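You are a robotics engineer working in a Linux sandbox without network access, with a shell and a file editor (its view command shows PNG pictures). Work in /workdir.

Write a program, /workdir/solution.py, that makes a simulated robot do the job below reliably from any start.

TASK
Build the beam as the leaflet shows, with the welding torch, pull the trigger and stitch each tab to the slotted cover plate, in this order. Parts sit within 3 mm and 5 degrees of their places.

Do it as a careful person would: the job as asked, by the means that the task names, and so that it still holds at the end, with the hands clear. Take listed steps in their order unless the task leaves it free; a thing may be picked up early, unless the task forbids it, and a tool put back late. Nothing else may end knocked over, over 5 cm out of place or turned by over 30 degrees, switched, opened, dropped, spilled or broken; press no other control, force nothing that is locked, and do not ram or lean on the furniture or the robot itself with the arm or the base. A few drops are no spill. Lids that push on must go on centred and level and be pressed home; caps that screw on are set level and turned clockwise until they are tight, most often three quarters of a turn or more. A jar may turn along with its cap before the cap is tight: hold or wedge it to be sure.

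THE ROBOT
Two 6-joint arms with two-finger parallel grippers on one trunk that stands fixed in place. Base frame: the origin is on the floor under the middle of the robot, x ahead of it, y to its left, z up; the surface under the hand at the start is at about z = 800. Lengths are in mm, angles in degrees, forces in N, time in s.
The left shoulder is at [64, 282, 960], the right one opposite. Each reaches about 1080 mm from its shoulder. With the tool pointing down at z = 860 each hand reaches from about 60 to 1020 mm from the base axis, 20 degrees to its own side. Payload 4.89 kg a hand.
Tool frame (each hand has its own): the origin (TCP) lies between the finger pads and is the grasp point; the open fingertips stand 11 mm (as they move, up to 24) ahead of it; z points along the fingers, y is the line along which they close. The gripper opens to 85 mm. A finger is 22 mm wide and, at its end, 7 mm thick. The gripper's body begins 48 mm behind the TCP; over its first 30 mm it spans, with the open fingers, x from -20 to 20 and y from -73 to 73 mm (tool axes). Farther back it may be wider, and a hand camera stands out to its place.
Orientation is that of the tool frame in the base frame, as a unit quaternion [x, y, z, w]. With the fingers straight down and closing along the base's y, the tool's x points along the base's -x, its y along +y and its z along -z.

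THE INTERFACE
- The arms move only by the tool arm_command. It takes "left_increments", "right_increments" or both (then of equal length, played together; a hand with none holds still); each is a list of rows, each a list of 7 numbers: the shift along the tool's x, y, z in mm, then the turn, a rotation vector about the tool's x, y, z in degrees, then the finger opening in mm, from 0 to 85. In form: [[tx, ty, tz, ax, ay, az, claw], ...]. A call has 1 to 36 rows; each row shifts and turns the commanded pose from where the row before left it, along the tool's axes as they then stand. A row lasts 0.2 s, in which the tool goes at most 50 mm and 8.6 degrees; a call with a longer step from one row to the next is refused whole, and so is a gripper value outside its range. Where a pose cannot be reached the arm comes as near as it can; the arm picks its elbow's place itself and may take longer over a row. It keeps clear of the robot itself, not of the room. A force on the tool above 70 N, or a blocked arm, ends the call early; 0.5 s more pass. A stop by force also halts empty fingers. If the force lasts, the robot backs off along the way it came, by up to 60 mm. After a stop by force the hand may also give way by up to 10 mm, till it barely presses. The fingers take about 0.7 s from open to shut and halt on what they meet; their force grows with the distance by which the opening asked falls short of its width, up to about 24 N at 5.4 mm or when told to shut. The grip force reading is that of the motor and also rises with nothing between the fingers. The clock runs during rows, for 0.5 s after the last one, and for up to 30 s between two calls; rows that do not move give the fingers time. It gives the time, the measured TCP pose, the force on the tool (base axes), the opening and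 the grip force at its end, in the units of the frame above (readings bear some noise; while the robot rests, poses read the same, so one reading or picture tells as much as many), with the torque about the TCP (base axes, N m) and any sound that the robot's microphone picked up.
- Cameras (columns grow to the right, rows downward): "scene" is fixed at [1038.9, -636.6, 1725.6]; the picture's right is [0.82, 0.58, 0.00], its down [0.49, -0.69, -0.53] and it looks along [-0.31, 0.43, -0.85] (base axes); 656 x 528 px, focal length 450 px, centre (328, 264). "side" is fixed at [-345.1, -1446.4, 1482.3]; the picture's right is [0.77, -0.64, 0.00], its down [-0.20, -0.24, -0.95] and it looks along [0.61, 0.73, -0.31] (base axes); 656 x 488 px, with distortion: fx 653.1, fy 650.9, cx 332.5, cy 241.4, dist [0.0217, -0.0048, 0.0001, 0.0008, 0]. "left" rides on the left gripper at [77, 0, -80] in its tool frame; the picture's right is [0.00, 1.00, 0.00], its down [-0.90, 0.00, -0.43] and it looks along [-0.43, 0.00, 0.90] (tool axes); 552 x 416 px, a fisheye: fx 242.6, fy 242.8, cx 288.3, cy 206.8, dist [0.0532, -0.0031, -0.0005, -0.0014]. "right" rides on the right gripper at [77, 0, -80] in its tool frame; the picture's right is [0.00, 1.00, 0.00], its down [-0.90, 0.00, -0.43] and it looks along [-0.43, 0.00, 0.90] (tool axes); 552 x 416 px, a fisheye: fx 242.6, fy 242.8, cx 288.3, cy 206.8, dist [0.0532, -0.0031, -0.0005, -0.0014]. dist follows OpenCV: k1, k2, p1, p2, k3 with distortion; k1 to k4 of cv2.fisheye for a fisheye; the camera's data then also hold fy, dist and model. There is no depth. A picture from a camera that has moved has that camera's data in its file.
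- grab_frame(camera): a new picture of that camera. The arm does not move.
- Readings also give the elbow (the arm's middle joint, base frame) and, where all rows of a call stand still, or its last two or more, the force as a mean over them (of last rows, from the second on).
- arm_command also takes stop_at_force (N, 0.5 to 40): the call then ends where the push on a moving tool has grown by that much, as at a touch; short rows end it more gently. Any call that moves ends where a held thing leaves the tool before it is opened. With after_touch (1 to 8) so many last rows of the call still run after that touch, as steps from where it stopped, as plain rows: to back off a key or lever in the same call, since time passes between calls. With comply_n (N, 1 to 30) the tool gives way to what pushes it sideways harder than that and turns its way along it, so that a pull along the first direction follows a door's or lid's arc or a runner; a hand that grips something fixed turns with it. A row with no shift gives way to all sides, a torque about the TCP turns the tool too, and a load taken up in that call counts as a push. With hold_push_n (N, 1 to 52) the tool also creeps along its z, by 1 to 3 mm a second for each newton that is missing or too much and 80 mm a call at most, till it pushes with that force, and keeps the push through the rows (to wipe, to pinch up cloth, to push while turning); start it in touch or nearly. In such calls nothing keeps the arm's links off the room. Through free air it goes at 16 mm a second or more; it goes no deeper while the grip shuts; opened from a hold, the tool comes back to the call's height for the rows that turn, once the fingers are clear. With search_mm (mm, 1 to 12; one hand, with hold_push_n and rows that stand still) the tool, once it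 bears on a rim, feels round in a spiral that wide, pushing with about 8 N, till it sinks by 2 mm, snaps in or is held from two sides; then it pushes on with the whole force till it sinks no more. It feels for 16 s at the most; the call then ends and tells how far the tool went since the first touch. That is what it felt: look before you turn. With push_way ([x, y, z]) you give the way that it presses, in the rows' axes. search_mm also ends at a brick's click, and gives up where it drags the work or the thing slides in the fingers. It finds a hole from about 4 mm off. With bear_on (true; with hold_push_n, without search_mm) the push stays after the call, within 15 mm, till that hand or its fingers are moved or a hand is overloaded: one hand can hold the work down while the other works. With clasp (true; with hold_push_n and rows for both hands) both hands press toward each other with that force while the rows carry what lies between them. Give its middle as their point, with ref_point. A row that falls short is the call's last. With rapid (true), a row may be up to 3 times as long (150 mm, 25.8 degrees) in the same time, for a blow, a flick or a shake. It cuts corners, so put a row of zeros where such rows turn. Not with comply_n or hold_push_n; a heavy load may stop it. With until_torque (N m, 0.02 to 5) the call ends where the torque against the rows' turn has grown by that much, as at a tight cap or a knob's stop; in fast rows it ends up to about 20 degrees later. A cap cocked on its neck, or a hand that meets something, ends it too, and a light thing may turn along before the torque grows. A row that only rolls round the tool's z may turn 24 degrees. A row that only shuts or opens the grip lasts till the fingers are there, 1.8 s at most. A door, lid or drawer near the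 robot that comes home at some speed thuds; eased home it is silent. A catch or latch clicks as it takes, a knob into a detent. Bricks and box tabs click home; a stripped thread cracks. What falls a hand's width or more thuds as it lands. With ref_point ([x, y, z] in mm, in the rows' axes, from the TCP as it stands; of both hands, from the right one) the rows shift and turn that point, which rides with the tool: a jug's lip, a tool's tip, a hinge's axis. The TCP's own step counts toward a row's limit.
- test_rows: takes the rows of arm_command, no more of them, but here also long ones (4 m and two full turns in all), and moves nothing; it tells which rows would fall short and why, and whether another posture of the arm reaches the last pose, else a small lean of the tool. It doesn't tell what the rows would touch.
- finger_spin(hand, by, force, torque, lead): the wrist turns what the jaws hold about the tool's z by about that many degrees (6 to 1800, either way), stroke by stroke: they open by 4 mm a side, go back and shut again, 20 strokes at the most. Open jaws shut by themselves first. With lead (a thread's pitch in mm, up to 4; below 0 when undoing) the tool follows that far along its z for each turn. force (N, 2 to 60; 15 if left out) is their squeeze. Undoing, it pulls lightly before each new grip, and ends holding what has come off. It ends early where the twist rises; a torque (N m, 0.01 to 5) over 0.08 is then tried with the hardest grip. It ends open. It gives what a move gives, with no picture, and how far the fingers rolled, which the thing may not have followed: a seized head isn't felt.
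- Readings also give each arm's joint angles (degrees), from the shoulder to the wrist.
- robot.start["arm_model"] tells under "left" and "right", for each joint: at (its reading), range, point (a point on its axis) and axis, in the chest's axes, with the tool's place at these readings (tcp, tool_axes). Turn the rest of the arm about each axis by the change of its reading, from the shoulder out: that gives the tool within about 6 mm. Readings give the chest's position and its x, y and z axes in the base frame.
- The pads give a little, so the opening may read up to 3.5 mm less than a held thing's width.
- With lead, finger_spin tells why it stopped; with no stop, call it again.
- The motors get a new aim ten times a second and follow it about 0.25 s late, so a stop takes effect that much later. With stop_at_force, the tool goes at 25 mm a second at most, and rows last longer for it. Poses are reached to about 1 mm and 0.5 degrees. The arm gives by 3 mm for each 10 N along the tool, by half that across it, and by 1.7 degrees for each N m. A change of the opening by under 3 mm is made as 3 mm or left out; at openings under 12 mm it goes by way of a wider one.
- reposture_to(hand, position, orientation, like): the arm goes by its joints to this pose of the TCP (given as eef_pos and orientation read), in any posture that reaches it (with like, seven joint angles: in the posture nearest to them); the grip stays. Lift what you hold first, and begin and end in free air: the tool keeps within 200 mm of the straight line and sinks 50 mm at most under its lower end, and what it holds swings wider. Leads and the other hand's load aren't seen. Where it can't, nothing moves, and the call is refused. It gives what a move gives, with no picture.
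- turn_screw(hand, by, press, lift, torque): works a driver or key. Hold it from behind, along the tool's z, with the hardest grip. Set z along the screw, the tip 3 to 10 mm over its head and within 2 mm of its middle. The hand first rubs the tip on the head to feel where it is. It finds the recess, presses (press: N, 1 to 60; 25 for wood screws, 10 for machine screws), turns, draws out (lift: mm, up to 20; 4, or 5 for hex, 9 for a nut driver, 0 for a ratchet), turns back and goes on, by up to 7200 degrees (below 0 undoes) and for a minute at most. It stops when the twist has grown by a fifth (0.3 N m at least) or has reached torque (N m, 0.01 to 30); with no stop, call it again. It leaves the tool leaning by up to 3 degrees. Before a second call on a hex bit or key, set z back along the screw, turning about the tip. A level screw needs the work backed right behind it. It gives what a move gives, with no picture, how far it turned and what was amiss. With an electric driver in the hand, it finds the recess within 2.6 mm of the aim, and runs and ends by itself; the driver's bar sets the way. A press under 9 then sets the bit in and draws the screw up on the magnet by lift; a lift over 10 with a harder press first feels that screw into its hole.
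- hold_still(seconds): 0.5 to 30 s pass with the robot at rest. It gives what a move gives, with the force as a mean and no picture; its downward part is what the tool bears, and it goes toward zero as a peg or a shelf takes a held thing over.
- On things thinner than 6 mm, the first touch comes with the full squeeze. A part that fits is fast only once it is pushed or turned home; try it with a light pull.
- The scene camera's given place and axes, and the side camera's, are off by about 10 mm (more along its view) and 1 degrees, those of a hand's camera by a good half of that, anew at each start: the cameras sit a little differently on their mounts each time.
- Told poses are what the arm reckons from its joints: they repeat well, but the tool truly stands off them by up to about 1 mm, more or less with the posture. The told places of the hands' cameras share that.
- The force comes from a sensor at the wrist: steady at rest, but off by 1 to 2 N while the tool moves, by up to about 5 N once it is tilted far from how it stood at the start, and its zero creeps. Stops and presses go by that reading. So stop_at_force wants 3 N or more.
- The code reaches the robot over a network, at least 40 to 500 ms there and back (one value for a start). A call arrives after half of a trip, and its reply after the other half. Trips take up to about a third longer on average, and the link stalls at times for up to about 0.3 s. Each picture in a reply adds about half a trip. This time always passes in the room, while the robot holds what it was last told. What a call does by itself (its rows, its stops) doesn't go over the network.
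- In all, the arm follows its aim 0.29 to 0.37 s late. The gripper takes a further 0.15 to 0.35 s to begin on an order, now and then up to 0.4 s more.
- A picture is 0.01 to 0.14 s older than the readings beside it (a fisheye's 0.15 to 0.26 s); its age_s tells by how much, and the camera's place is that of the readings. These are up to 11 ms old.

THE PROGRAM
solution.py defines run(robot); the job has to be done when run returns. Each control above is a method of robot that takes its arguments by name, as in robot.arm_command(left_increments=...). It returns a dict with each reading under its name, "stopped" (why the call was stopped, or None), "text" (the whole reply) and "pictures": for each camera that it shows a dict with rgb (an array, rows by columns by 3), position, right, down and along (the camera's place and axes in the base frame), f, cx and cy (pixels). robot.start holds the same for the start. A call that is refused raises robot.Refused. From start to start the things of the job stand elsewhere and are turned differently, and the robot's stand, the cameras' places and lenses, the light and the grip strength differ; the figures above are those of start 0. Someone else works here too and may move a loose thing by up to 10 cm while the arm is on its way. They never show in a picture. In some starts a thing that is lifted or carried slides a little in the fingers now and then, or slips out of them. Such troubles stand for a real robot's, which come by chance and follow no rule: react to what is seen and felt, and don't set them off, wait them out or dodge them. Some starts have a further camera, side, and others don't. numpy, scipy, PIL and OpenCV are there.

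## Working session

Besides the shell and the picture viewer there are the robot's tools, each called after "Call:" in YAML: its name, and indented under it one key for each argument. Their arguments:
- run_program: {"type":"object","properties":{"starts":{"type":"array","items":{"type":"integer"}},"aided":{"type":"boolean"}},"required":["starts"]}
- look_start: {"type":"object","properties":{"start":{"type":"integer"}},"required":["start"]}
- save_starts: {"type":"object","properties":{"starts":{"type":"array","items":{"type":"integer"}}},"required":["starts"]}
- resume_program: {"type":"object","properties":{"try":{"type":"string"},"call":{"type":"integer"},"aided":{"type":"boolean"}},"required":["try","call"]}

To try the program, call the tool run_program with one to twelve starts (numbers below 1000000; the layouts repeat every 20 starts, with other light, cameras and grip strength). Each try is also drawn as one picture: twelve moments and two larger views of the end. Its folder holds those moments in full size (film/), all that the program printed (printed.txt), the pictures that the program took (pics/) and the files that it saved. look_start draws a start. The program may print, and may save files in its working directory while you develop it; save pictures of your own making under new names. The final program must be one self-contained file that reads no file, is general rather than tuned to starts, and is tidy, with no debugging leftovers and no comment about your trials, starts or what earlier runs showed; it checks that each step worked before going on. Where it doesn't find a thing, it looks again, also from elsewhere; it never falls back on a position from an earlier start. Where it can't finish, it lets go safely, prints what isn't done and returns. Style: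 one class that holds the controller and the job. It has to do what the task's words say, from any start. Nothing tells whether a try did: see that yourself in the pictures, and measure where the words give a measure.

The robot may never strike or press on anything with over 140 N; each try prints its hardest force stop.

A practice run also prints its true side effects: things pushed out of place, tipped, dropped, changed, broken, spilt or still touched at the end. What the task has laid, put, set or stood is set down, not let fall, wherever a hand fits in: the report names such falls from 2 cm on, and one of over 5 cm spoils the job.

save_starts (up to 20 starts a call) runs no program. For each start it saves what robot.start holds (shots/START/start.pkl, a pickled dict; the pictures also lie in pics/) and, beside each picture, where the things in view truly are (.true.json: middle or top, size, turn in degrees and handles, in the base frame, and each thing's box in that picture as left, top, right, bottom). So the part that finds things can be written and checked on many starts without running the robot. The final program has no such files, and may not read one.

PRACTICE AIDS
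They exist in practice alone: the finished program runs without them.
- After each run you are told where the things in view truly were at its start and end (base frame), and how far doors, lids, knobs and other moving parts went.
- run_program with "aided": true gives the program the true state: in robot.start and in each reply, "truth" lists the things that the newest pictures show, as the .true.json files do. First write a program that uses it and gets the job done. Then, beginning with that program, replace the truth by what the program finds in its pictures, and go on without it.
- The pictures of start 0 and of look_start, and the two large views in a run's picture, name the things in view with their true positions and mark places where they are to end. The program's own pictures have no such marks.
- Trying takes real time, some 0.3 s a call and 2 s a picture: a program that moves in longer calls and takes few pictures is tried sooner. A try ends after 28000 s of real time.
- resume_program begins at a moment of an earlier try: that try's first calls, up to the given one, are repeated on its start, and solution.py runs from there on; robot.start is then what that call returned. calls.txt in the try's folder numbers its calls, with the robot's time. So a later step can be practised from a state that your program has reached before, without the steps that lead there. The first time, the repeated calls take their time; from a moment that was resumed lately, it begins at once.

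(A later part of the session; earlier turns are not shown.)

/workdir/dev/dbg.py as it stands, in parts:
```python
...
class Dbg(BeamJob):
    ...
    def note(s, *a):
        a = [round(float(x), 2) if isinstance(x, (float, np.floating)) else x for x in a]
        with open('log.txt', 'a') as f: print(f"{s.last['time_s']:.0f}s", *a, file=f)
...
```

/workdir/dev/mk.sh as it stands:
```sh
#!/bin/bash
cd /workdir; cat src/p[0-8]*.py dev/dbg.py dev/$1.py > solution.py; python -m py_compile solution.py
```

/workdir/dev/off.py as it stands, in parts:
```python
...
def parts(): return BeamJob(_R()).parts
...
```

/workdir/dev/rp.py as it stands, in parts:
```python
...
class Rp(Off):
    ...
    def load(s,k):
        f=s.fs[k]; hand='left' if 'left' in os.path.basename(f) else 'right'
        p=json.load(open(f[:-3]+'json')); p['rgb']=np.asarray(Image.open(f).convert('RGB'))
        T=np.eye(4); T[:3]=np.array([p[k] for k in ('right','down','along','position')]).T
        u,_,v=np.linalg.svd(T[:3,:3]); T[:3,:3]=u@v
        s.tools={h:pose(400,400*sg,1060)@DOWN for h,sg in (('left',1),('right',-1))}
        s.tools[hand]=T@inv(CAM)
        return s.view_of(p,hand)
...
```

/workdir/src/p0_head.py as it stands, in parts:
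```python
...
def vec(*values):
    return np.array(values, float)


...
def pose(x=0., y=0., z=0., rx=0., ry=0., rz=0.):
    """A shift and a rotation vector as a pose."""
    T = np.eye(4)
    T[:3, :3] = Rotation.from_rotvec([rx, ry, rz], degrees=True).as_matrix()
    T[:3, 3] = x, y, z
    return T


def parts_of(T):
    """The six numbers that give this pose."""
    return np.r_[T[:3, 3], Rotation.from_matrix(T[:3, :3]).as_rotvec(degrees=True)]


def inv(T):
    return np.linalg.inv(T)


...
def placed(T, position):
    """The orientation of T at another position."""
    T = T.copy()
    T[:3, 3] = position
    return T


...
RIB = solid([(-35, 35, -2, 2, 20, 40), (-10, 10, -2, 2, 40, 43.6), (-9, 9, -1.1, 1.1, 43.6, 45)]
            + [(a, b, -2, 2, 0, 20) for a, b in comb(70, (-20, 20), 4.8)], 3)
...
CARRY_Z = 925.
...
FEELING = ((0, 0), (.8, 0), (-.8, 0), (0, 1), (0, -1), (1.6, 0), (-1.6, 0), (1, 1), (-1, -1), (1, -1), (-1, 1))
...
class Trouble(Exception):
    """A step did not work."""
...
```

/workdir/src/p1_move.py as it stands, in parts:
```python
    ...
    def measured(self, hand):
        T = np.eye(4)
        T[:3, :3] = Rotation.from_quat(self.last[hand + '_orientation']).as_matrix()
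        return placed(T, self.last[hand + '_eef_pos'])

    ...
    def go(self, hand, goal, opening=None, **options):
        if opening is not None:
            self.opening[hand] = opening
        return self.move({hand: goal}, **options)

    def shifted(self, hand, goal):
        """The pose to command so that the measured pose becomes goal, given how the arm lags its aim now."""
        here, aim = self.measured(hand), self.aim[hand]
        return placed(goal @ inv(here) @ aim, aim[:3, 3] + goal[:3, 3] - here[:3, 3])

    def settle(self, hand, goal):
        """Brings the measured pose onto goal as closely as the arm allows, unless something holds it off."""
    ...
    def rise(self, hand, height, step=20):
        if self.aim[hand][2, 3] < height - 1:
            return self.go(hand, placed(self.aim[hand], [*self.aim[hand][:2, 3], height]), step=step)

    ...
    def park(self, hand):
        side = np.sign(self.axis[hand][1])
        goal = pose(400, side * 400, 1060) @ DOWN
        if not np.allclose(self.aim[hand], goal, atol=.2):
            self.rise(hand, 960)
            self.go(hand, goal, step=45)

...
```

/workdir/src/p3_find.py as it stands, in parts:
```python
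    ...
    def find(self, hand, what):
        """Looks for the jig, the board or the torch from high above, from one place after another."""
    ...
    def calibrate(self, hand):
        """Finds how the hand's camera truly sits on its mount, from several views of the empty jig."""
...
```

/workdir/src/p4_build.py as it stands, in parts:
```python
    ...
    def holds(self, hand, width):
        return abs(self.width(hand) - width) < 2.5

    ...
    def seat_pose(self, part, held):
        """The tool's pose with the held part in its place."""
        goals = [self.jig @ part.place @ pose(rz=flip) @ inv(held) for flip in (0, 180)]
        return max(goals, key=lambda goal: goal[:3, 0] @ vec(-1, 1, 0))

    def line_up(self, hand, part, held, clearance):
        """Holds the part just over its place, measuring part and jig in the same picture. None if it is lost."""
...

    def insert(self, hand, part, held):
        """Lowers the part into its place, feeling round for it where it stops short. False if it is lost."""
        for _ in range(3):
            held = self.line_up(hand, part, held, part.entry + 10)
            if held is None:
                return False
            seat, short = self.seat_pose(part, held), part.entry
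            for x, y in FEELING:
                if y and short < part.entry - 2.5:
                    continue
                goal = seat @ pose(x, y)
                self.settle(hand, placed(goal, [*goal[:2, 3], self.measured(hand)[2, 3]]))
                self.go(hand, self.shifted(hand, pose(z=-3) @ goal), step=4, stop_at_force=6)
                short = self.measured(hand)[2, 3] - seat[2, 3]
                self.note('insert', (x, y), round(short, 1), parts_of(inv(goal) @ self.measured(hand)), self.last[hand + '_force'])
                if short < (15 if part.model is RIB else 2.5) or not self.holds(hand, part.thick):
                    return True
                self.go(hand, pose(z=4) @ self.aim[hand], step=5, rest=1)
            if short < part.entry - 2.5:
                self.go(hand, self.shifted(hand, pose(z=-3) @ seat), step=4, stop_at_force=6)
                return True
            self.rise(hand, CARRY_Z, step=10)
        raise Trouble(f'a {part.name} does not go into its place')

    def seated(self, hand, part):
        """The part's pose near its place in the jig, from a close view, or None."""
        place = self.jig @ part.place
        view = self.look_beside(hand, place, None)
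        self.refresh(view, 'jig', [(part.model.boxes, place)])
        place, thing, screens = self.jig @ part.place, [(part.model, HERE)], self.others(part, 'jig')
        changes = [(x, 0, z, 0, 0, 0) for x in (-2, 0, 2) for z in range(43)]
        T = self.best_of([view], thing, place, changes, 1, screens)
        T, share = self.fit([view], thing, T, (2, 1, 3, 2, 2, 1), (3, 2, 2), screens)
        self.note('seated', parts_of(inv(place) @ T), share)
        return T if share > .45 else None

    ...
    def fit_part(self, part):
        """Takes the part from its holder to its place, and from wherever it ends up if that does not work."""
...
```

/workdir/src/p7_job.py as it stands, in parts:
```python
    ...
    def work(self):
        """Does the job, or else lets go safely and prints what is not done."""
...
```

View /workdir/runs/108_start141/film.png

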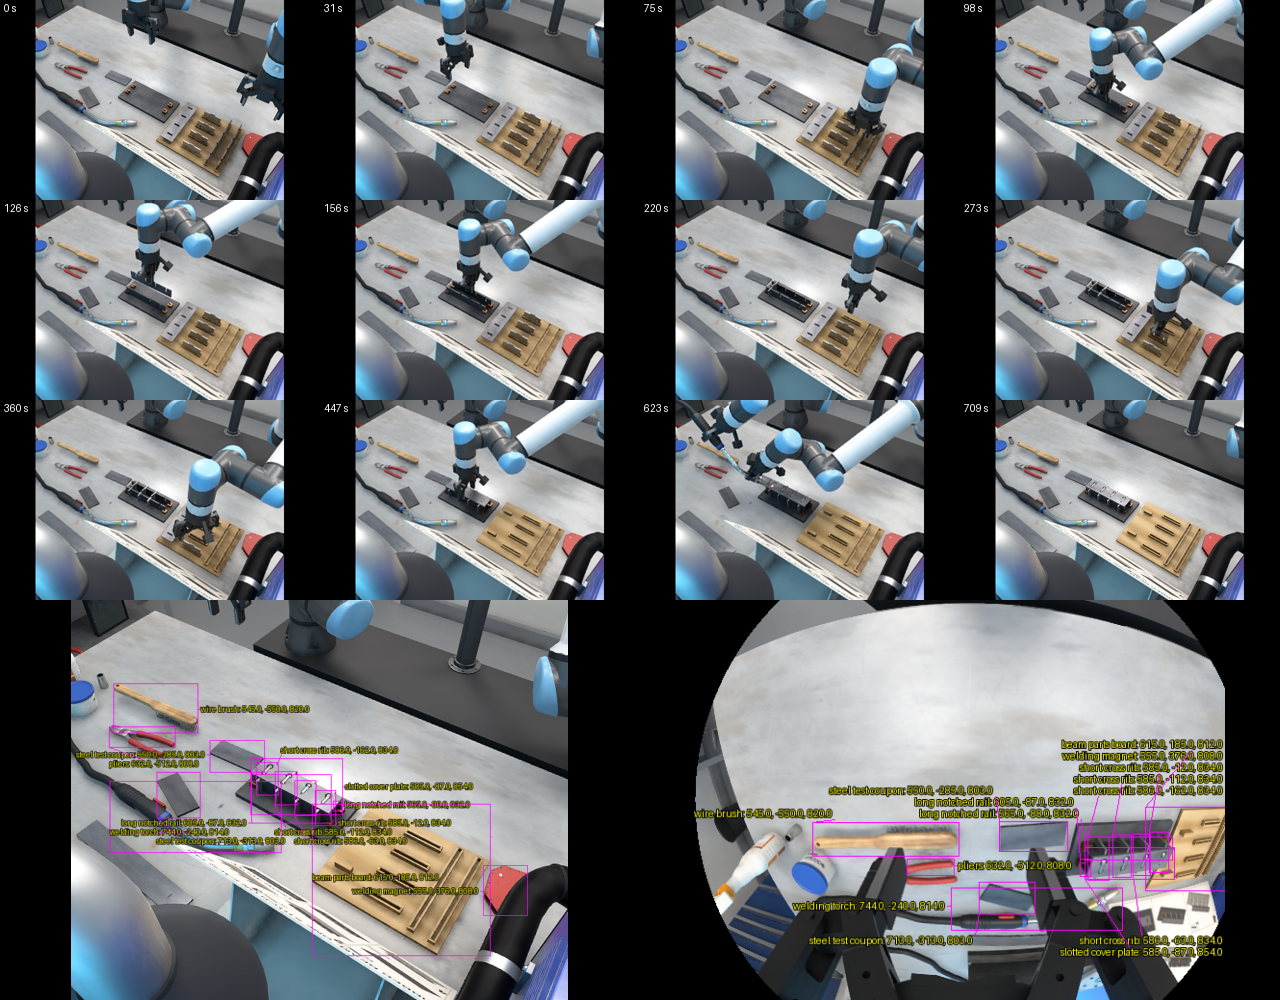

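```bash
cd /workdir && ls runs/108_start141/film; python - <<'E'
import json
j=json.load(open('shots/1/pics/000_scene.true.json'))
t=j if isinstance(j,list) else j.get('things',j)
for x in (t if isinstance(t,list) else [t]):
    if any(k in str(x.get('name')) for k in ('jig','rail','cover','place')): print(json.dumps(x)[:400])
E
grep -l "spot jig" runs/0[5-9]*/log.txt | while read f; do n=$(grep -c "spot jig" $f); [ $n -gt 1 ] && echo $f $n; done | head -20
```

```text
00_0s.png
01_31s.png
02_75s.png
03_98s.png
04_126s.png
05_156s.png
06_220s.png
07_273s.png
08_360s.png
09_447s.png
10_623s.png
11_709s.png
{"name": "long notched rail", "centre": [615.0, 297.0, 829.0], "size": [200.0, 4.0, 40.0], "yaw": 0.0, "tilt": 0, "foot_top_z": [809.0, 849.0], "box": [386, 157, 443, 212]}
{"name": "long notched rail", "centre": [615.0, 257.0, 829.0], "size": [200.0, 4.0, 40.0], "yaw": 0.0, "tilt": 0, "foot_top_z": [809.0, 849.0], "box": [374, 163, 431, 219]}
{"name": "slotted cover plate", "centre": [615.0, 91.0, 827.0], "size": [200.0, 50.0, 5.0], "yaw": 0.0, "tilt": 0, "foot_top_z": [825.0, 830.0], "box": [315, 192, 385, 254]}
{"name": "beam jig", "centre": [585.0, -85.0, 813.0], "size": [240.0, 120.0, 26.0], "yaw": -90.0, "tilt": 0, "foot_top_z": [800.0, 826.0], "box": [221, 214, 337, 299]}
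runs/069_start49/log.txt 2
runs/087_start99/log.txt 5
```

```bash
cd /workdir && python - <<'E'
p='src/p4_build.py'; s=open(p).read()
old=s[s.index("    def insert(self, hand, part, held):"):s.index("    def seated(self")]
new='''    def lower(self, hand, goal):
        """Lowers the hand from right over goal till what it holds bears. Returns how far it stays above goal."""
        self.settle(hand, placed(goal, [*goal[:2, 3], self.measured(hand)[2, 3]]))
        self.note('  over', parts_of(inv(goal) @ self.measured(hand))[:3], (self.aim[hand] - self.measured(hand))[:3, 3], self.last[hand + '_force'])
        self.go(hand, self.shifted(hand, pose(z=-3) @ goal), step=4, stop_at_force=6)
        return self.measured(hand)[2, 3] - goal[2, 3]

    def insert(self, hand, part, held):
        """Lowers the part into its place, feeling round for it where it stops short. False if it is lost."""
        for _ in range(3):
            held = self.line_up(hand, part, held, part.entry + 10)
            if held is None:
                return False
            seat, short = self.seat_pose(part, held), part.entry
            for x, y in FEELING:
                if y and short < part.entry - 2.5:
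                    continue
                short = self.lower(hand, seat @ pose(x, y))
                self.note('insert', (x, y), round(short, 1), parts_of(inv(seat @ pose(x, y)) @ self.measured(hand)), self.last[hand + '_force'])
                if short < (15 if part.model is RIB else 2.5) or not self.holds(hand, part.thick):
                    return True
                self.go(hand, pose(z=4) @ self.aim[hand], step=5, rest=1)
            if short < part.entry - 2.5:  # it is in, and may just have slid down in the fingers
                self.lower(hand, seat)
                return True
            self.rise(hand, CARRY_Z, step=10)
        raise Trouble(f'a {part.name} does not go into its place')

'''
s=s.replace(old,new); open(p,'w').write(s)
E
cat > dev/rails.py <<'E'
def run(robot):
    j = Dbg(robot)
    def build():
        j.park('left'); j.calibrate('right'); j.park('right'); j.calibrate('left'); j.find('left', 'board')
        j0 = j.jig
        for part in j.parts[:2]:
            j.fit_part(part); j.note('DRIFT', parts_of(inv(j0) @ j.jig)[[0, 1, 5]])
    j.build, j.weld = build, lambda: None
    j.work()
E
dev/mk.sh rails
```

```text
(no output)
```

Call:
run_program:
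  starts: [141,137,145,79,34,83]

```text
start 141: the program ran to its end; ended at 138 s after 80 calls; force stops 0; side effects: none; picture: runs/109_start141/film.png
truly, at the start (base frame, mm): long notched rail middle [615.0, 297.0, 829.0], turned 0.0 degrees; long notched rail middle [615.0, 257.0, 829.0], turned 0.0 degrees; short cross rib middle [534.0, 187.0, 831.0], turned -90.0 degrees; short cross rib middle [588.0, 187.0, 831.0], turned -90.0 degrees; short cross rib middle [642.0, 187.0, 831.0], turned -90.0 degrees; short cross rib middle [696.0, 187.0, 831.0], turned -90.0 degrees; slotted cover plate middle [615.0, 91.0, 827.0], turned 0.0 degrees; welding torch middle [745.0, -241.0, 814.0], turned -144.0 degrees; trigger mode dial middle [730.0, 495.0, 1068.0], turned to 0.0 degrees (shut 0.0, open 70.0); gas test button middle [733.0, 562.0, 985.0], slid to -0.0 (shut 0.0, open 4.0); beam jig middle [585.0, -85.0, 813.0], turned -90.0 degrees; welding magnet middle [555.0, 376.0, 808.0], turned 10.0 degrees; current dial middle [730.0, 615.0, 1068.0], turned to 100.0 degrees (shut 0.0, open 200.0); beam parts board middle [615.0, 185.0, 812.0], turned -90.0 degrees; steel test coupon middle [550.0, -285.0, 803.0], turned -86.0 degrees; magnetic earth clamp middle [545.0, 515.0, 831.0], turned -90.0 degrees
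truly, at the end (base frame, mm): long notched rail middle [565.0, -85.0, 832.0], turned -90.0 degrees; long notched rail middle [605.0, -85.0, 832.0], turned -90.0 degrees; short cross rib middle [534.0, 187.0, 831.0], turned -90.0 degrees; short cross rib middle [588.0, 187.0, 831.0], turned -90.0 degrees; short cross rib middle [642.0, 187.0, 831.0], turned -90.0 degrees; short cross rib middle [696.0, 187.0, 831.0], turned -90.0 degrees; slotted cover plate middle [615.0, 91.0, 827.0], turned 0.0 degrees; welding torch middle [745.0, -241.0, 814.0], turned -144.0 degrees; beam jig middle [585.0, -85.0, 813.0], turned -90.0 degrees; gas nozzle middle [720.0, -67.0, 813.0], turned -144.0 degrees; steel test coupon middle [550.0, -285.0, 803.0], turned -86.0 degrees; wire brush middle [545.0, -550.0, 820.0], turned 93.0 degrees; beam parts board middle [615.0, 185.0, 812.0], turned -90.0 degrees; steel test coupon middle [713.0, -313.0, 803.0], turned -113.0 degrees; torch trigger middle [761.0, -318.0, 815.0], slid to -0.0 (shut 0.0, open 4.0); pliers middle [632.0, -512.0, 808.0], turned -82.0 degrees
truly, parts that move: trigger mode dial turns from 0 (shut) to 70 (open) degrees: 0 at the start, 0 to 0 on the way, 0 at the end; gas test button slides from 0 (shut) to 4 (open) mm: -0 at the start, -0 to -0 on the way, -0 at the end; current dial turns from 0 (shut) to 200 (open) degrees: 100 at the start, 100 to 100 on the way, 100 at the end; torch trigger slides from 0 (shut) to 4 (open) mm: -0 at the start, -0 to -0 on the way, -0 at the end
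The beam is built, each tab is stitched and the torch is back in its place.

start 137: the program ran to its end; ended at 190 s after 112 calls; force stops 0; side effects: none; picture: runs/109_start137/film.png
truly, at the start (base frame, mm): long notched rail middle [615.0, 347.0, 829.0], turned 0.0 degrees; long notched rail middle [615.0, 307.0, 829.0], turned 0.0 degrees; short cross rib middle [534.0, 237.0, 831.0], turned -90.0 degrees; short cross rib middle [588.0, 237.0, 831.0], turned -90.0 degrees; short cross rib middle [642.0, 237.0, 831.0], turned -90.0 degrees; short cross rib middle [696.0, 237.0, 831.0], turned -90.0 degrees; slotted cover plate middle [615.0, 141.0, 827.0], turned 0.0 degrees; welding torch middle [745.0, -191.0, 814.0], turned -144.0 degrees; trigger mode dial middle [730.0, 545.0, 1068.0], turned to 0.0 degrees (shut 0.0, open 70.0); gas test button middle [733.0, 612.0, 985.0], slid to -0.0 (shut 0.0, open 4.0); beam jig middle [585.0, -35.0, 813.0], turned -90.0 degrees; current dial middle [730.0, 665.0, 1068.0], turned to 100.0 degrees (shut 0.0, open 200.0); steel test coupon middle [550.0, -235.0, 803.0], turned -86.0 degrees; welding magnet middle [555.0, 426.0, 808.0], turned 10.0 degrees; beam parts board middle [615.0, 235.0, 812.0], turned -90.0 degrees; gas nozzle middle [720.0, -17.0, 813.0], turned -144.0 degrees
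truly, at the end (base frame, mm): long notched rail middle [565.0, -36.0, 832.0], turned -90.0 degrees; long notched rail middle [605.0, -35.0, 832.0], turned -90.0 degrees; short cross rib middle [534.0, 237.0, 831.0], turned -90.0 degrees; short cross rib middle [588.0, 237.0, 831.0], turned -90.0 degrees; short cross rib middle [642.0, 237.0, 831.0], turned -90.0 degrees; short cross rib middle [696.0, 237.0, 831.0], turned -90.0 degrees; slotted cover plate middle [615.0, 141.0, 827.0], turned 0.0 degrees; welding torch middle [745.0, -191.0, 814.0], turned -144.0 degrees; beam jig middle [585.0, -36.0, 813.0], turned -90.0 degrees; gas nozzle middle [720.0, -17.0, 813.0], turned -144.0 degrees; steel test coupon middle [550.0, -235.0, 803.0], turned -86.0 degrees; steel test coupon middle [646.0, -255.0, 803.0], turned -71.0 degrees; wire brush middle [545.0, -500.0, 820.0], turned 93.0 degrees; beam parts board middle [615.0, 235.0, 812.0], turned -90.0 degrees; pliers middle [632.0, -462.0, 808.0], turned -82.0 degrees; torch trigger middle [761.0, -268.0, 815.0], slid to -0.0 (shut 0.0, open 4.0)
truly, parts that move: trigger mode dial turns from 0 (shut) to 70 (open) degrees: 0 at the start, 0 to 0 on the way, 0 at the end; gas test button slides from 0 (shut) to 4 (open) mm: -0 at the start, -0 to -0 on the way, -0 at the end; current dial turns from 0 (shut) to 200 (open) degrees: 100 at the start, 100 to 100 on the way, 100 at the end; torch trigger slides from 0 (shut) to 4 (open) mm: -0 at the start, -0 to -0 on the way, -0 at the end
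The beam is built, each tab is stitched and the torch is back in its place.

start 145: the program ran to its end; ended at 177 s after 109 calls; force stops 0; side effects: none; picture: runs/109_start145/film.png
truly, at the start (base frame, mm): long notched rail middle [715.0, 197.0, 829.0], turned 0.0 degrees; long notched rail middle [715.0, 157.0, 829.0], turned 0.0 degrees; short cross rib middle [634.0, 87.0, 831.0], turned -90.0 degrees; short cross rib middle [688.0, 87.0, 831.0], turned -90.0 degrees; short cross rib middle [742.0, 87.0, 831.0], turned -90.0 degrees; short cross rib middle [796.0, 87.0, 831.0], turned -90.0 degrees; slotted cover plate middle [715.0, -9.0, 827.0], turned 0.0 degrees; welding torch middle [845.0, -341.0, 814.0], turned -144.0 degrees; welding magnet middle [655.0, 276.0, 808.0], turned 10.0 degrees; beam parts board middle [715.0, 85.0, 812.0], turned -90.0 degrees; magnetic earth clamp middle [645.0, 415.0, 831.0], turned -90.0 degrees; trigger mode dial middle [830.0, 395.0, 1068.0], turned to 0.0 degrees (shut 0.0, open 70.0); beam jig middle [685.0, -185.0, 813.0], turned -90.0 degrees; steel test coupon middle [650.0, -385.0, 803.0], turned -86.0 degrees; gas test button middle [832.0, 462.0, 985.0], slid to -0.0 (shut 0.0, open 4.0)
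truly, at the end (base frame, mm): long notched rail middle [665.0, -185.0, 832.0], turned -90.0 degrees; long notched rail middle [705.0, -186.0, 832.0], turned -90.0 degrees; short cross rib middle [634.0, 87.0, 831.0], turned -90.0 degrees; short cross rib middle [688.0, 87.0, 831.0], turned -90.0 degrees; short cross rib middle [742.0, 87.0, 831.0], turned -90.0 degrees; short cross rib middle [796.0, 87.0, 831.0], turned -90.0 degrees; slotted cover plate middle [715.0, -9.0, 827.0], turned 0.0 degrees; welding torch middle [845.0, -341.0, 814.0], turned -144.0 degrees; beam jig middle [685.0, -185.0, 813.0], turned -90.0 degrees; gas nozzle middle [820.0, -167.0, 813.0], turned -144.0 degrees; steel test coupon middle [650.0, -385.0, 803.0], turned -86.0 degrees; steel test coupon middle [773.0, -418.0, 803.0], turned -118.0 degrees; beam parts board middle [715.0, 85.0, 812.0], turned -90.0 degrees; torch trigger middle [861.0, -418.0, 815.0], slid to -0.0 (shut 0.0, open 4.0); flat steel plate middle [954.0, -323.0, 803.0], turned -95.0 degrees; wire brush middle [645.0, -650.0, 820.0], turned 93.0 degrees
truly, parts that move: trigger mode dial turns from 0 (shut) to 70 (open) degrees: 0 at the start, 0 to 0 on the way, 0 at the end; gas test button slides from 0 (shut) to 4 (open) mm: -0 at the start, -0 to -0 on the way, -0 at the end; torch trigger slides from 0 (shut) to 4 (open) mm: -0 at the start, -0 to -0 on the way, -0 at the end; current dial turns from 0 (shut) to 200 (open) degrees: 100 at the start, 100 to 100 on the way, 100 at the end
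The beam is built, each tab is stitched and the torch is back in its place.

start 79: the program ran to its end; ended at 176 s after 99 calls; force stops 0; side effects: none; picture: runs/109_start79/film.png
truly, at the start (base frame, mm): long notched rail middle [615.0, 297.0, 829.0], turned 0.0 degrees; long notched rail middle [615.0, 257.0, 829.0], turned 0.0 degrees; short cross rib middle [534.0, 187.0, 831.0], turned -90.0 degrees; short cross rib middle [588.0, 187.0, 831.0], turned -90.0 degrees; short cross rib middle [642.0, 187.0, 831.0], turned -90.0 degrees; short cross rib middle [696.0, 187.0, 831.0], turned -90.0 degrees; slotted cover plate middle [615.0, 91.0, 827.0], turned 0.0 degrees; welding torch middle [745.0, -241.0, 814.0], turned -144.0 degrees; welding magnet middle [555.0, 376.0, 808.0], turned 10.0 degrees; beam parts board middle [615.0, 185.0, 812.0], turned -90.0 degrees; trigger mode dial middle [730.0, 495.0, 1068.0], turned to 0.0 degrees (shut 0.0, open 70.0); beam jig middle [585.0, -85.0, 813.0], turned -90.0 degrees; magnetic earth clamp middle [545.0, 515.0, 831.0], turned -90.0 degrees; steel test coupon middle [550.0, -285.0, 803.0], turned -86.0 degrees; gas nozzle middle [720.0, -67.0, 813.0], turned -144.0 degrees; gas test button middle [732.0, 562.0, 985.0], slid to -0.0 (shut 0.0, open 4.0)
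truly, at the end (base frame, mm): long notched rail middle [565.0, -84.0, 832.0], turned -90.0 degrees; long notched rail middle [605.0, -85.0, 832.0], turned -90.0 degrees; short cross rib middle [534.0, 187.0, 831.0], turned -90.0 degrees; short cross rib middle [588.0, 187.0, 831.0], turned -90.0 degrees; short cross rib middle [642.0, 187.0, 831.0], turned -90.0 degrees; short cross rib middle [696.0, 187.0, 831.0], turned -90.0 degrees; slotted cover plate middle [615.0, 91.0, 827.0], turned 0.0 degrees; welding torch middle [745.0, -241.0, 814.0], turned -144.0 degrees; beam jig middle [585.0, -85.0, 813.0], turned -90.0 degrees; gas nozzle middle [720.0, -67.0, 813.0], turned -144.0 degrees; steel test coupon middle [550.0, -285.0, 803.0], turned -86.0 degrees; steel test coupon middle [696.0, -306.0, 803.0], turned -82.0 degrees; wire brush middle [545.0, -550.0, 820.0], turned 93.0 degrees; beam parts board middle [615.0, 185.0, 812.0], turned -90.0 degrees; torch trigger middle [761.0, -317.0, 815.0], slid to -0.0 (shut 0.0, open 4.0); pliers middle [633.0, -512.0, 808.0], turned -82.0 degrees
truly, parts that move: trigger mode dial turns from 0 (shut) to 70 (open) degrees: 0 at the start, 0 to 0 on the way, 0 at the end; gas test button slides from 0 (shut) to 4 (open) mm: -0 at the start, -0 to -0 on the way, -0 at the end; current dial turns from 0 (shut) to 200 (open) degrees: 100 at the start, 100 to 100 on the way, 100 at the end; torch trigger slides from 0 (shut) to 4 (open) mm: -0 at the start, -0 to -0 on the way, -0 at the end
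The beam is built, each tab is stitched and the torch is back in its place.

start 34: the program ran to its end; ended at 171 s after 80 calls; force stops 0; side effects: none; picture: runs/109_start34/film.png
truly, at the start (base frame, mm): long notched rail middle [665.0, 247.0, 829.0], turned 0.0 degrees; long notched rail middle [665.0, 207.0, 829.0], turned 0.0 degrees; short cross rib middle [584.0, 137.0, 831.0], turned -90.0 degrees; short cross rib middle [638.0, 137.0, 831.0], turned -90.0 degrees; short cross rib middle [692.0, 137.0, 831.0], turned -90.0 degrees; short cross rib middle [746.0, 137.0, 831.0], turned -90.0 degrees; slotted cover plate middle [665.0, 41.0, 827.0], turned 0.0 degrees; welding torch middle [795.0, -291.0, 814.0], turned -144.0 degrees; steel test coupon middle [600.0, -335.0, 803.0], turned -86.0 degrees; beam parts board middle [665.0, 135.0, 812.0], turned -90.0 degrees; beam jig middle [635.0, -135.0, 813.0], turned -90.0 degrees; welding magnet middle [605.0, 326.0, 808.0], turned 10.0 degrees; trigger mode dial middle [780.0, 445.0, 1068.0], turned to 0.0 degrees (shut 0.0, open 70.0); steel test coupon middle [686.0, -356.0, 803.0], turned -82.0 degrees; gas nozzle middle [770.0, -117.0, 813.0], turned -144.0 degrees; magnetic earth clamp middle [595.0, 465.0, 831.0], turned -90.0 degrees
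truly, at the end (base frame, mm): long notched rail middle [615.0, -135.0, 832.0], turned -90.0 degrees; long notched rail middle [655.0, -136.0, 832.0], turned -90.0 degrees; short cross rib middle [584.0, 137.0, 831.0], turned -90.0 degrees; short cross rib middle [638.0, 137.0, 831.0], turned -90.0 degrees; short cross rib middle [692.0, 137.0, 831.0], turned -90.0 degrees; short cross rib middle [746.0, 137.0, 831.0], turned -90.0 degrees; slotted cover plate middle [665.0, 41.0, 827.0], turned 0.0 degrees; welding torch middle [795.0, -291.0, 814.0], turned -144.0 degrees; beam jig middle [635.0, -135.0, 813.0], turned -90.0 degrees; gas nozzle middle [770.0, -117.0, 813.0], turned -144.0 degrees; steel test coupon middle [600.0, -335.0, 803.0], turned -86.0 degrees; steel test coupon middle [686.0, -356.0, 803.0], turned -82.0 degrees; beam parts board middle [665.0, 135.0, 812.0], turned -90.0 degrees; torch trigger middle [811.0, -368.0, 815.0], slid to -0.0 (shut 0.0, open 4.0); wire brush middle [595.0, -600.0, 820.0], turned 93.0 degrees; flat steel plate middle [930.0, -287.0, 803.0], turned -82.0 degrees
truly, parts that move: trigger mode dial turns from 0 (shut) to 70 (open) degrees: 0 at the start, 0 to 0 on the way, 0 at the end; gas test button slides from 0 (shut) to 4 (open) mm: -0 at the start, -0 to -0 on the way, -0 at the end; torch trigger slides from 0 (shut) to 4 (open) mm: -0 at the start, -0 to -0 on the way, -0 at the end
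The beam is built, each tab is stitched and the torch is back in its place.

start 83: the program ran to its end; ended at 238 s after 156 calls; force stops 0; side effects: none; picture: runs/109_start83/film.png
truly, at the start (base frame, mm): long notched rail middle [615.0, 247.0, 829.0], turned 0.0 degrees; long notched rail middle [615.0, 207.0, 829.0], turned 0.0 degrees; short cross rib middle [534.0, 137.0, 831.0], turned -90.0 degrees; short cross rib middle [588.0, 137.0, 831.0], turned -90.0 degrees; short cross rib middle [642.0, 137.0, 831.0], turned -90.0 degrees; short cross rib middle [696.0, 137.0, 831.0], turned -90.0 degrees; slotted cover plate middle [615.0, 41.0, 827.0], turned 0.0 degrees; welding torch middle [745.0, -291.0, 814.0], turned -144.0 degrees; trigger mode dial middle [730.0, 445.0, 1068.0], turned to 0.0 degrees (shut 0.0, open 70.0); steel test coupon middle [693.0, -368.0, 803.0], turned -99.0 degrees; steel test coupon middle [550.0, -335.0, 803.0], turned -86.0 degrees; torch trigger middle [761.0, -368.0, 815.0], slid to -0.0 (shut 0.0, open 4.0); welding magnet middle [555.0, 326.0, 808.0], turned 10.0 degrees; beam jig middle [585.0, -135.0, 813.0], turned -90.0 degrees; beam parts board middle [615.0, 135.0, 812.0], turned -90.0 degrees; gas nozzle middle [720.0, -117.0, 813.0], turned -144.0 degrees
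truly, at the end (base frame, mm): long notched rail middle [565.0, -136.0, 832.0], turned -90.0 degrees; long notched rail middle [605.0, -136.0, 832.0], turned -90.0 degrees; short cross rib middle [534.0, 137.0, 831.0], turned -90.0 degrees; short cross rib middle [588.0, 137.0, 831.0], turned -90.0 degrees; short cross rib middle [642.0, 137.0, 831.0], turned -90.0 degrees; short cross rib middle [696.0, 137.0, 831.0], turned -90.0 degrees; slotted cover plate middle [615.0, 41.0, 827.0], turned 0.0 degrees; welding torch middle [745.0, -291.0, 814.0], turned -144.0 degrees; beam jig middle [585.0, -137.0, 813.0], turned -90.0 degrees; gas nozzle middle [720.0, -117.0, 813.0], turned -144.0 degrees; steel test coupon middle [550.0, -335.0, 803.0], turned -86.0 degrees; steel test coupon middle [693.0, -368.0, 803.0], turned -99.0 degrees; beam parts board middle [615.0, 135.0, 812.0], turned -90.0 degrees; wire brush middle [545.0, -600.0, 820.0], turned 93.0 degrees; torch trigger middle [761.0, -368.0, 815.0], slid to -0.0 (shut 0.0, open 4.0); pliers middle [632.0, -562.0, 808.0], turned -82.0 degrees
truly, parts that move: trigger mode dial turns from 0 (shut) to 70 (open) degrees: 0 at the start, 0 to 0 on the way, 0 at the end; torch trigger slides from 0 (shut) to 4 (open) mm: -0 at the start, -0 to -0 on the way, -0 at the end; welder power switch turns from 0 (shut) to 90 (open) degrees: 90 at the start, 90 to 90 on the way, 90 at the end; gas test button slides from 0 (shut) to 4 (open) mm: -0 at the start, -0 to -0 on the way, -0 at the end
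The beam is built, each tab is stitched and the torch is back in its place.
```

```bash
cd /workdir && for d in runs/109_*; do echo == $d; grep "insert (\|over\|DRIFT\|seated \[" $d/log.txt | cut -c1-120; done
```

```text
== runs/109_start137
96s   over [ -0.12  -0.1  -23.92] [-0.03  0.26  0.22] [0.1, -0.2, -2.1]
98s insert (0, 0) 4.8 [ 0.65  0.75 -4.82  0.3  -0.26  0.18] [-0.2, -0.4, -1.3]
105s   over [-0.25  0.06 -8.82] [-0.82  0.68  0.51] [0.1, 0.0, -2.2]
107s insert (0.8, 0) 4.5 [ 0.04  0.25 -4.52  0.05 -0.18  0.02] [-0.1, -0.4, -1.3]
114s   over [ 0.65 -0.04 -7.92] [-0.75 -1.53  1.1 ] [-0.2, 4.2, -2.5]
115s insert (-0.8, 0) 4.6 [ 0.74  0.26 -4.62 -0.19 -0.1   0.02] [0.7, 2.7, -1.8]
122s   over [-0.65 -0.04 -7.62] [-1.02  2.29  0.18] [1.5, -8.7, -1.9]
124s insert (1.6, 0) 4.9 [-0.46 -0.15 -4.92  0.13 -0.42  0.02] [0.8, -4.0, -1.7]
131s   over [ 0.35 -0.33 -8.13] [-1.27 -3.57  0.64] [0.3, 9.3, -1.5]
132s insert (-1.6, 0) 4.8 [-0.75  0.36 -4.83 -0.27 -0.02  0.02] [-0.2, 4.2, -1.4]
140s   over [-0.15 -0.24 -7.82] [-0.51  3.58 -0.88] [0.7, -10.1, -0.6]
148s seated [ 0.47 -0.06  0.51  0.11 -0.03 -0.08] 0.81
148s DRIFT [-0.53  0.2  -0.13]
182s   over [ -0.6   -0.07 -24.02] [-0.02  0.16 -0.56] [0.1, -0.4, -2.3]
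184s insert (0, 0) 0.1 [-0.25 -0.37 -0.12  0.02  0.2   0.09] [-0.3, 0.3, -1.7]
190s seated [ 0.03  0.16  0.23  0.2  -0.28  0.08] 0.77
190s DRIFT [-0.2  -0.09 -0.14]
== runs/109_start141
92s   over [ -0.16  -0.   -24.03] [-0.52 -0.11 -0.19] [0.2, 0.4, -2.0]
94s insert (0, 0) -0.2 [ 0.39 -0.01  0.17  0.11  0.3   0.29] [-0.2, 0.2, -2.1]
99s seated [-0.05  0.1   0.89  0.1  -0.12 -0.21] 0.82
99s DRIFT [ 0.18  0.13 -0.01]
130s   over [ -0.56   0.62 -23.55] [-0.42  0.28  0.05] [0.0, 0.0, -1.8]
133s insert (0, 0) -0.2 [ 0.19  0.55  0.15  0.09 -0.04  0.08] [-1.0, 0.2, -2.3]
138s seated [ 0.05 -0.26  0.97  0.19 -0.08  0.06] 0.77
138s DRIFT [ 0.11  0.1  -0.01]
== runs/109_start145
94s   over [ -0.08   0.37 -25.02] [ 0.2   0.05 -0.48] [0.2, -0.3, -1.9]
96s insert (0, 0) 6.9 [-1.08  0.2  -6.91  0.14  0.09  0.08] [-0.3, -1.1, -0.6]
103s   over [ -0.08   0.39 -10.52] [ 0.04  0.1  -0.28] [0.0, -0.2, -2.2]
104s insert (0.8, 0) 7.1 [-0.08  0.4  -7.12 -0.34  0.09  0.08] [-0.3, -0.7, -0.4]
110s   over [ 0.12  0.3  -9.81] [-0.19  0.22  0.23] [0.1, 0.1, -1.6]
112s insert (-0.8, 0) 6.5 [-0.48  0.5  -6.52  0.22 -0.15  0.08] [0.4, 0.1, -1.5]
118s   over [  0.12   0.09 -10.61] [-0.26  0.6   0.03] [0.1, -0.7, -2.0]
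120s insert (1.6, 0) 7.1 [ 0.22 -0.   -7.11  0.3   0.09 -0.25] [-0.3, -0.3, -1.1]
126s   over [ -0.38   0.5  -10.92] [-0.48  0.26  0.13] [-0.7, 0.1, -1.9]
128s insert (-1.6, 0) 0.1 [ 0.82  0.31 -0.11 -0.1  -0.64 -0.08] [0.2, 0.1, -1.2]
133s seated [-0.53 -0.1   1.08 -0.03 -0.06  0.14] 0.91
133s DRIFT [-0.38 -0.77 -0.63]
169s   over [  0.11   0.31 -24.01] [-0.34  0.71 -0.5 ] [0.5, -1.1, -1.7]
172s insert (0, 0) 0.1 [ 0.16  0.1  -0.11  0.01  0.02  0.31] [0.2, -0.3, -1.5]
177s seated [0.33 0.32 0.61 0.02 0.1  0.14] 0.77
177s DRIFT [-0.11  0.06 -0.06]
== runs/109_start34
115s   over [  0.52   0.27 -24.42] [-0.24 -0.48 -0.14] [-0.2, -0.1, -2.2]
118s insert (0, 0) -0.1 [-0.38  0.3   0.08  0.32  0.08  0.34] [-0.4, 0.0, -1.8]
124s seated [-0.42 -0.06  0.91 -0.01 -0.21 -0.18] 0.79
124s DRIFT [-0.19  0.27 -0.03]
162s   over [ -0.17  -0.37 -24.72] [ 0.45  0.26 -0.39] [-0.3, -0.3, -2.2]
164s insert (0, 0) -0.1 [-0.17  0.27  0.08 -0.24  0.05  0.09] [-0.3, 0.0, -2.3]
170s seated [-0.   -0.04  0.6   0.01 -0.07 -0.2 ] 0.84
170s DRIFT [-0.37 -0.04 -0.04]
== runs/109_start79
98s   over [  0.11   0.19 -24.11] [-0.44 -0.24 -0.07] [0.6, -0.2, -2.5]
100s insert (0, 0) 0.0 [-0.08  0.08 -0.01 -0.3  -0.15 -0.06] [0.1, -0.1, -1.8]
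106s seated [-0.28 -0.14  1.13  0.15 -0.07  0.19] 0.87
106s DRIFT [ 0.07  0.08 -0.07]
140s   over [  0.11  -0.4  -23.43] [ 0.13 -0.48  1.02] [0.2, -0.7, -2.3]
142s insert (0, 0) 2.6 [-0.6  -0.02 -2.63 -0.28  0.17 -0.01] [0.0, 0.0, -1.3]
149s   over [-0.31  0.16 -5.83] [-0.61  1.35  0.92] [1.8, -5.7, -2.2]
151s insert (0.8, 0) 2.8 [-0.4  -0.33 -2.83 -0.04  0.09 -0.01] [1.0, -4.7, -1.5]
158s   over [ 0.19 -0.14 -5.73] [-0.07 -0.87  1.11] [1.1, 2.5, -2.3]
160s insert (-0.8, 0) 2.8 [-0.1  -0.12 -2.82 -0.28  0.33 -0.01] [0.7, 0.1, -2.3]
167s   over [-0.91 -0.14 -6.73] [0.02 3.39 0.47] [-0.2, -10.4, -1.3]
168s insert (1.6, 0) 2.3 [-0.99  0.07 -2.33 -0.12 -0.15 -0.01] [0.6, -0.9, -2.4]
175s seated [ 0.57  0.19  0.66  0.06 -0.22 -0.09] 0.78
175s DRIFT [ 0.35 -0.01 -0.06]
== runs/109_start83
90s   over [  0.77   0.22 -24.21] [-0.26 -1.19  0.46] [-0.2, 0.5, -1.9]
92s insert (0, 0) 6.4 [ 0.98 -0.35 -6.42 -0.25 -0.13 -0.02] [0.5, 3.1, -0.5]
99s   over [ -0.44   0.37 -10.01] [ 0.34 -0.46  0.28] [0.1, 0.6, -2.3]
100s insert (0.8, 0) -0.1 [-0.18  0.43  0.09  0.07  0.36 -0.18] [0.0, 0.6, -0.6]
106s seated [ 0.36 -0.07  1.1  -0.03  0.15  0.14] 0.68
106s DRIFT [ 0.17  0.28 -0.02]
136s   over [ -0.67  -0.08 -23.7 ] [ 0.02 -0.09  0.47] [0.2, 0.7, -1.2]
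138s insert (0, 0) 7.2 [ 0.63  0.15 -7.21  0.06 -0.45  0.1 ] [-0.3, -0.3, -1.6]
145s   over [  0.21  -0.56 -11.31] [ 0.56 -0.61  0.15] [-0.2, 0.4, -1.5]
146s insert (0.8, 0) 6.4 [ 0.14  0.45 -6.41 -0.02 -0.21  0.27] [0.3, 1.0, -0.9]
153s   over [ -0.39  -0.26 -10.5 ] [-0.05 -0.38  0.03] [0.2, 0.2, -1.4]
154s insert (-0.8, 0) 7.1 [-0.57  0.15 -7.1  -0.11 -0.13 -0.06] [0.3, 0.3, -1.2]
160s   over [-0.18 -0.16 -9.91] [ 0.82 -0.47  0.72] [-0.2, 0.0, -2.5]
162s insert (1.6, 0) -0.1 [-0.72  0.66  0.09 -0.02 -0.05 -0.06] [-0.7, -3.3, 2.1]
168s seated [ 0.21 -0.18  2.6  -0.01  0.17  0.  ] 0.71
192s   over [ -0.13   0.43 -24.6 ] [-0.01 -0.68  0.32] [-0.1, 0.6, -1.7]
194s insert (0, 0) 2.5 [-0.14  0.34 -2.5   0.15 -0.01  0.14] [-0.1, 0.2, -1.1]
200s   over [-0.46 -0.04 -6.41] [1.1  1.35 0.13] [-1.0, -5.6, -0.9]
202s insert (0.8, 0) 2.5 [-0.44  0.44 -2.5   0.23 -0.09 -0.02] [-1.3, -2.1, -2.3]
208s   over [ 0.45  0.36 -5.7 ] [ 0.12 -2.18 -0.07] [-1.5, 4.9, -0.3]
210s insert (-0.8, 0) 2.5 [ 0.16 -0.26 -2.5  -0.01  0.31 -0.18] [0.6, 3.1, -1.9]
216s   over [-0.76  0.26 -6.61] [ 0.39  2.16 -1.34] [0.1, -8.1, -1.3]
218s insert (1.6, 0) 2.5 [-0.94  0.14 -2.51  0.07  0.23  0.06] [-0.3, -0.1, -1.1]
224s   over [ 0.04  0.16 -7.  ] [ 0.08 -0.67 -1.93] [-1.0, 10.7, -0.5]
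225s insert (-1.6, 0) 2.9 [-0.94  0.65 -2.89  0.07 -0.09 -0.18] [-1.0, 4.5, -2.1]
231s   over [-2.56 -0.14 -6.2 ] [ 0.18  2.51 -1.07] [0.5, 0.8, -1.7]
238s seated [ 0.29  0.01  1.04  0.11  0.05 -0.33] 0.75
238s DRIFT [-1.05  0.03  0.23]
```

```bash
cd /workdir && python - <<'E'
p='src/p4_build.py'; s=open(p).read()
old=s[s.index("    def lower(self, hand, goal):"):s.index("    def seated(self")]
new='''    def lower(self, hand, goal):
        """Lowers the hand from right over goal till what it holds bears on something.

        Returns how far it stays above goal, and how hard it had to push sideways to get over it.
        """
        free = vec(*self.last[hand + '_force'])
        self.settle(hand, placed(goal, [*goal[:2, 3], self.measured(hand)[2, 3]]))
        push = np.linalg.norm((self.last[hand + '_force'] - free)[:2])
        self.go(hand, self.shifted(hand, pose(z=-3) @ goal), step=4, stop_at_force=6)
        return self.measured(hand)[2, 3] - goal[2, 3], push

    def insert(self, hand, part, held):
        """Lowers the part into its place, feeling round for it where it stops short. False if it is lost."""
        for _ in range(3):
            held = self.line_up(hand, part, held, part.entry + 10)
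            if held is None:
                return False
            seat, entered = self.seat_pose(part, held), False
            for x, y in FEELING:
                if y and entered:
                    continue
                short, push = self.lower(hand, seat @ pose(x, y))
                self.note('insert', (x, y), round(short, 1), 'push', push, self.last[hand + '_force'])
                entered = short < part.entry - 2.5
                caught = entered and push > 3.5  # it stands between its stops, and has only slid down in the fingers
                if caught or short < (15 if part.model is RIB else 2.5) or not self.holds(hand, part.thick):
                    return True
                self.go(hand, pose(z=4) @ self.aim[hand], step=5, rest=1)
            if entered:
                self.lower(hand, seat)
                return True
            self.rise(hand, CARRY_Z, step=10)
        raise Trouble(f'a {part.name} does not go into its place')

'''
s=s.replace(old,new); open(p,'w').write(s)
E
dev/mk.sh rails
```

```text
(no output)
```

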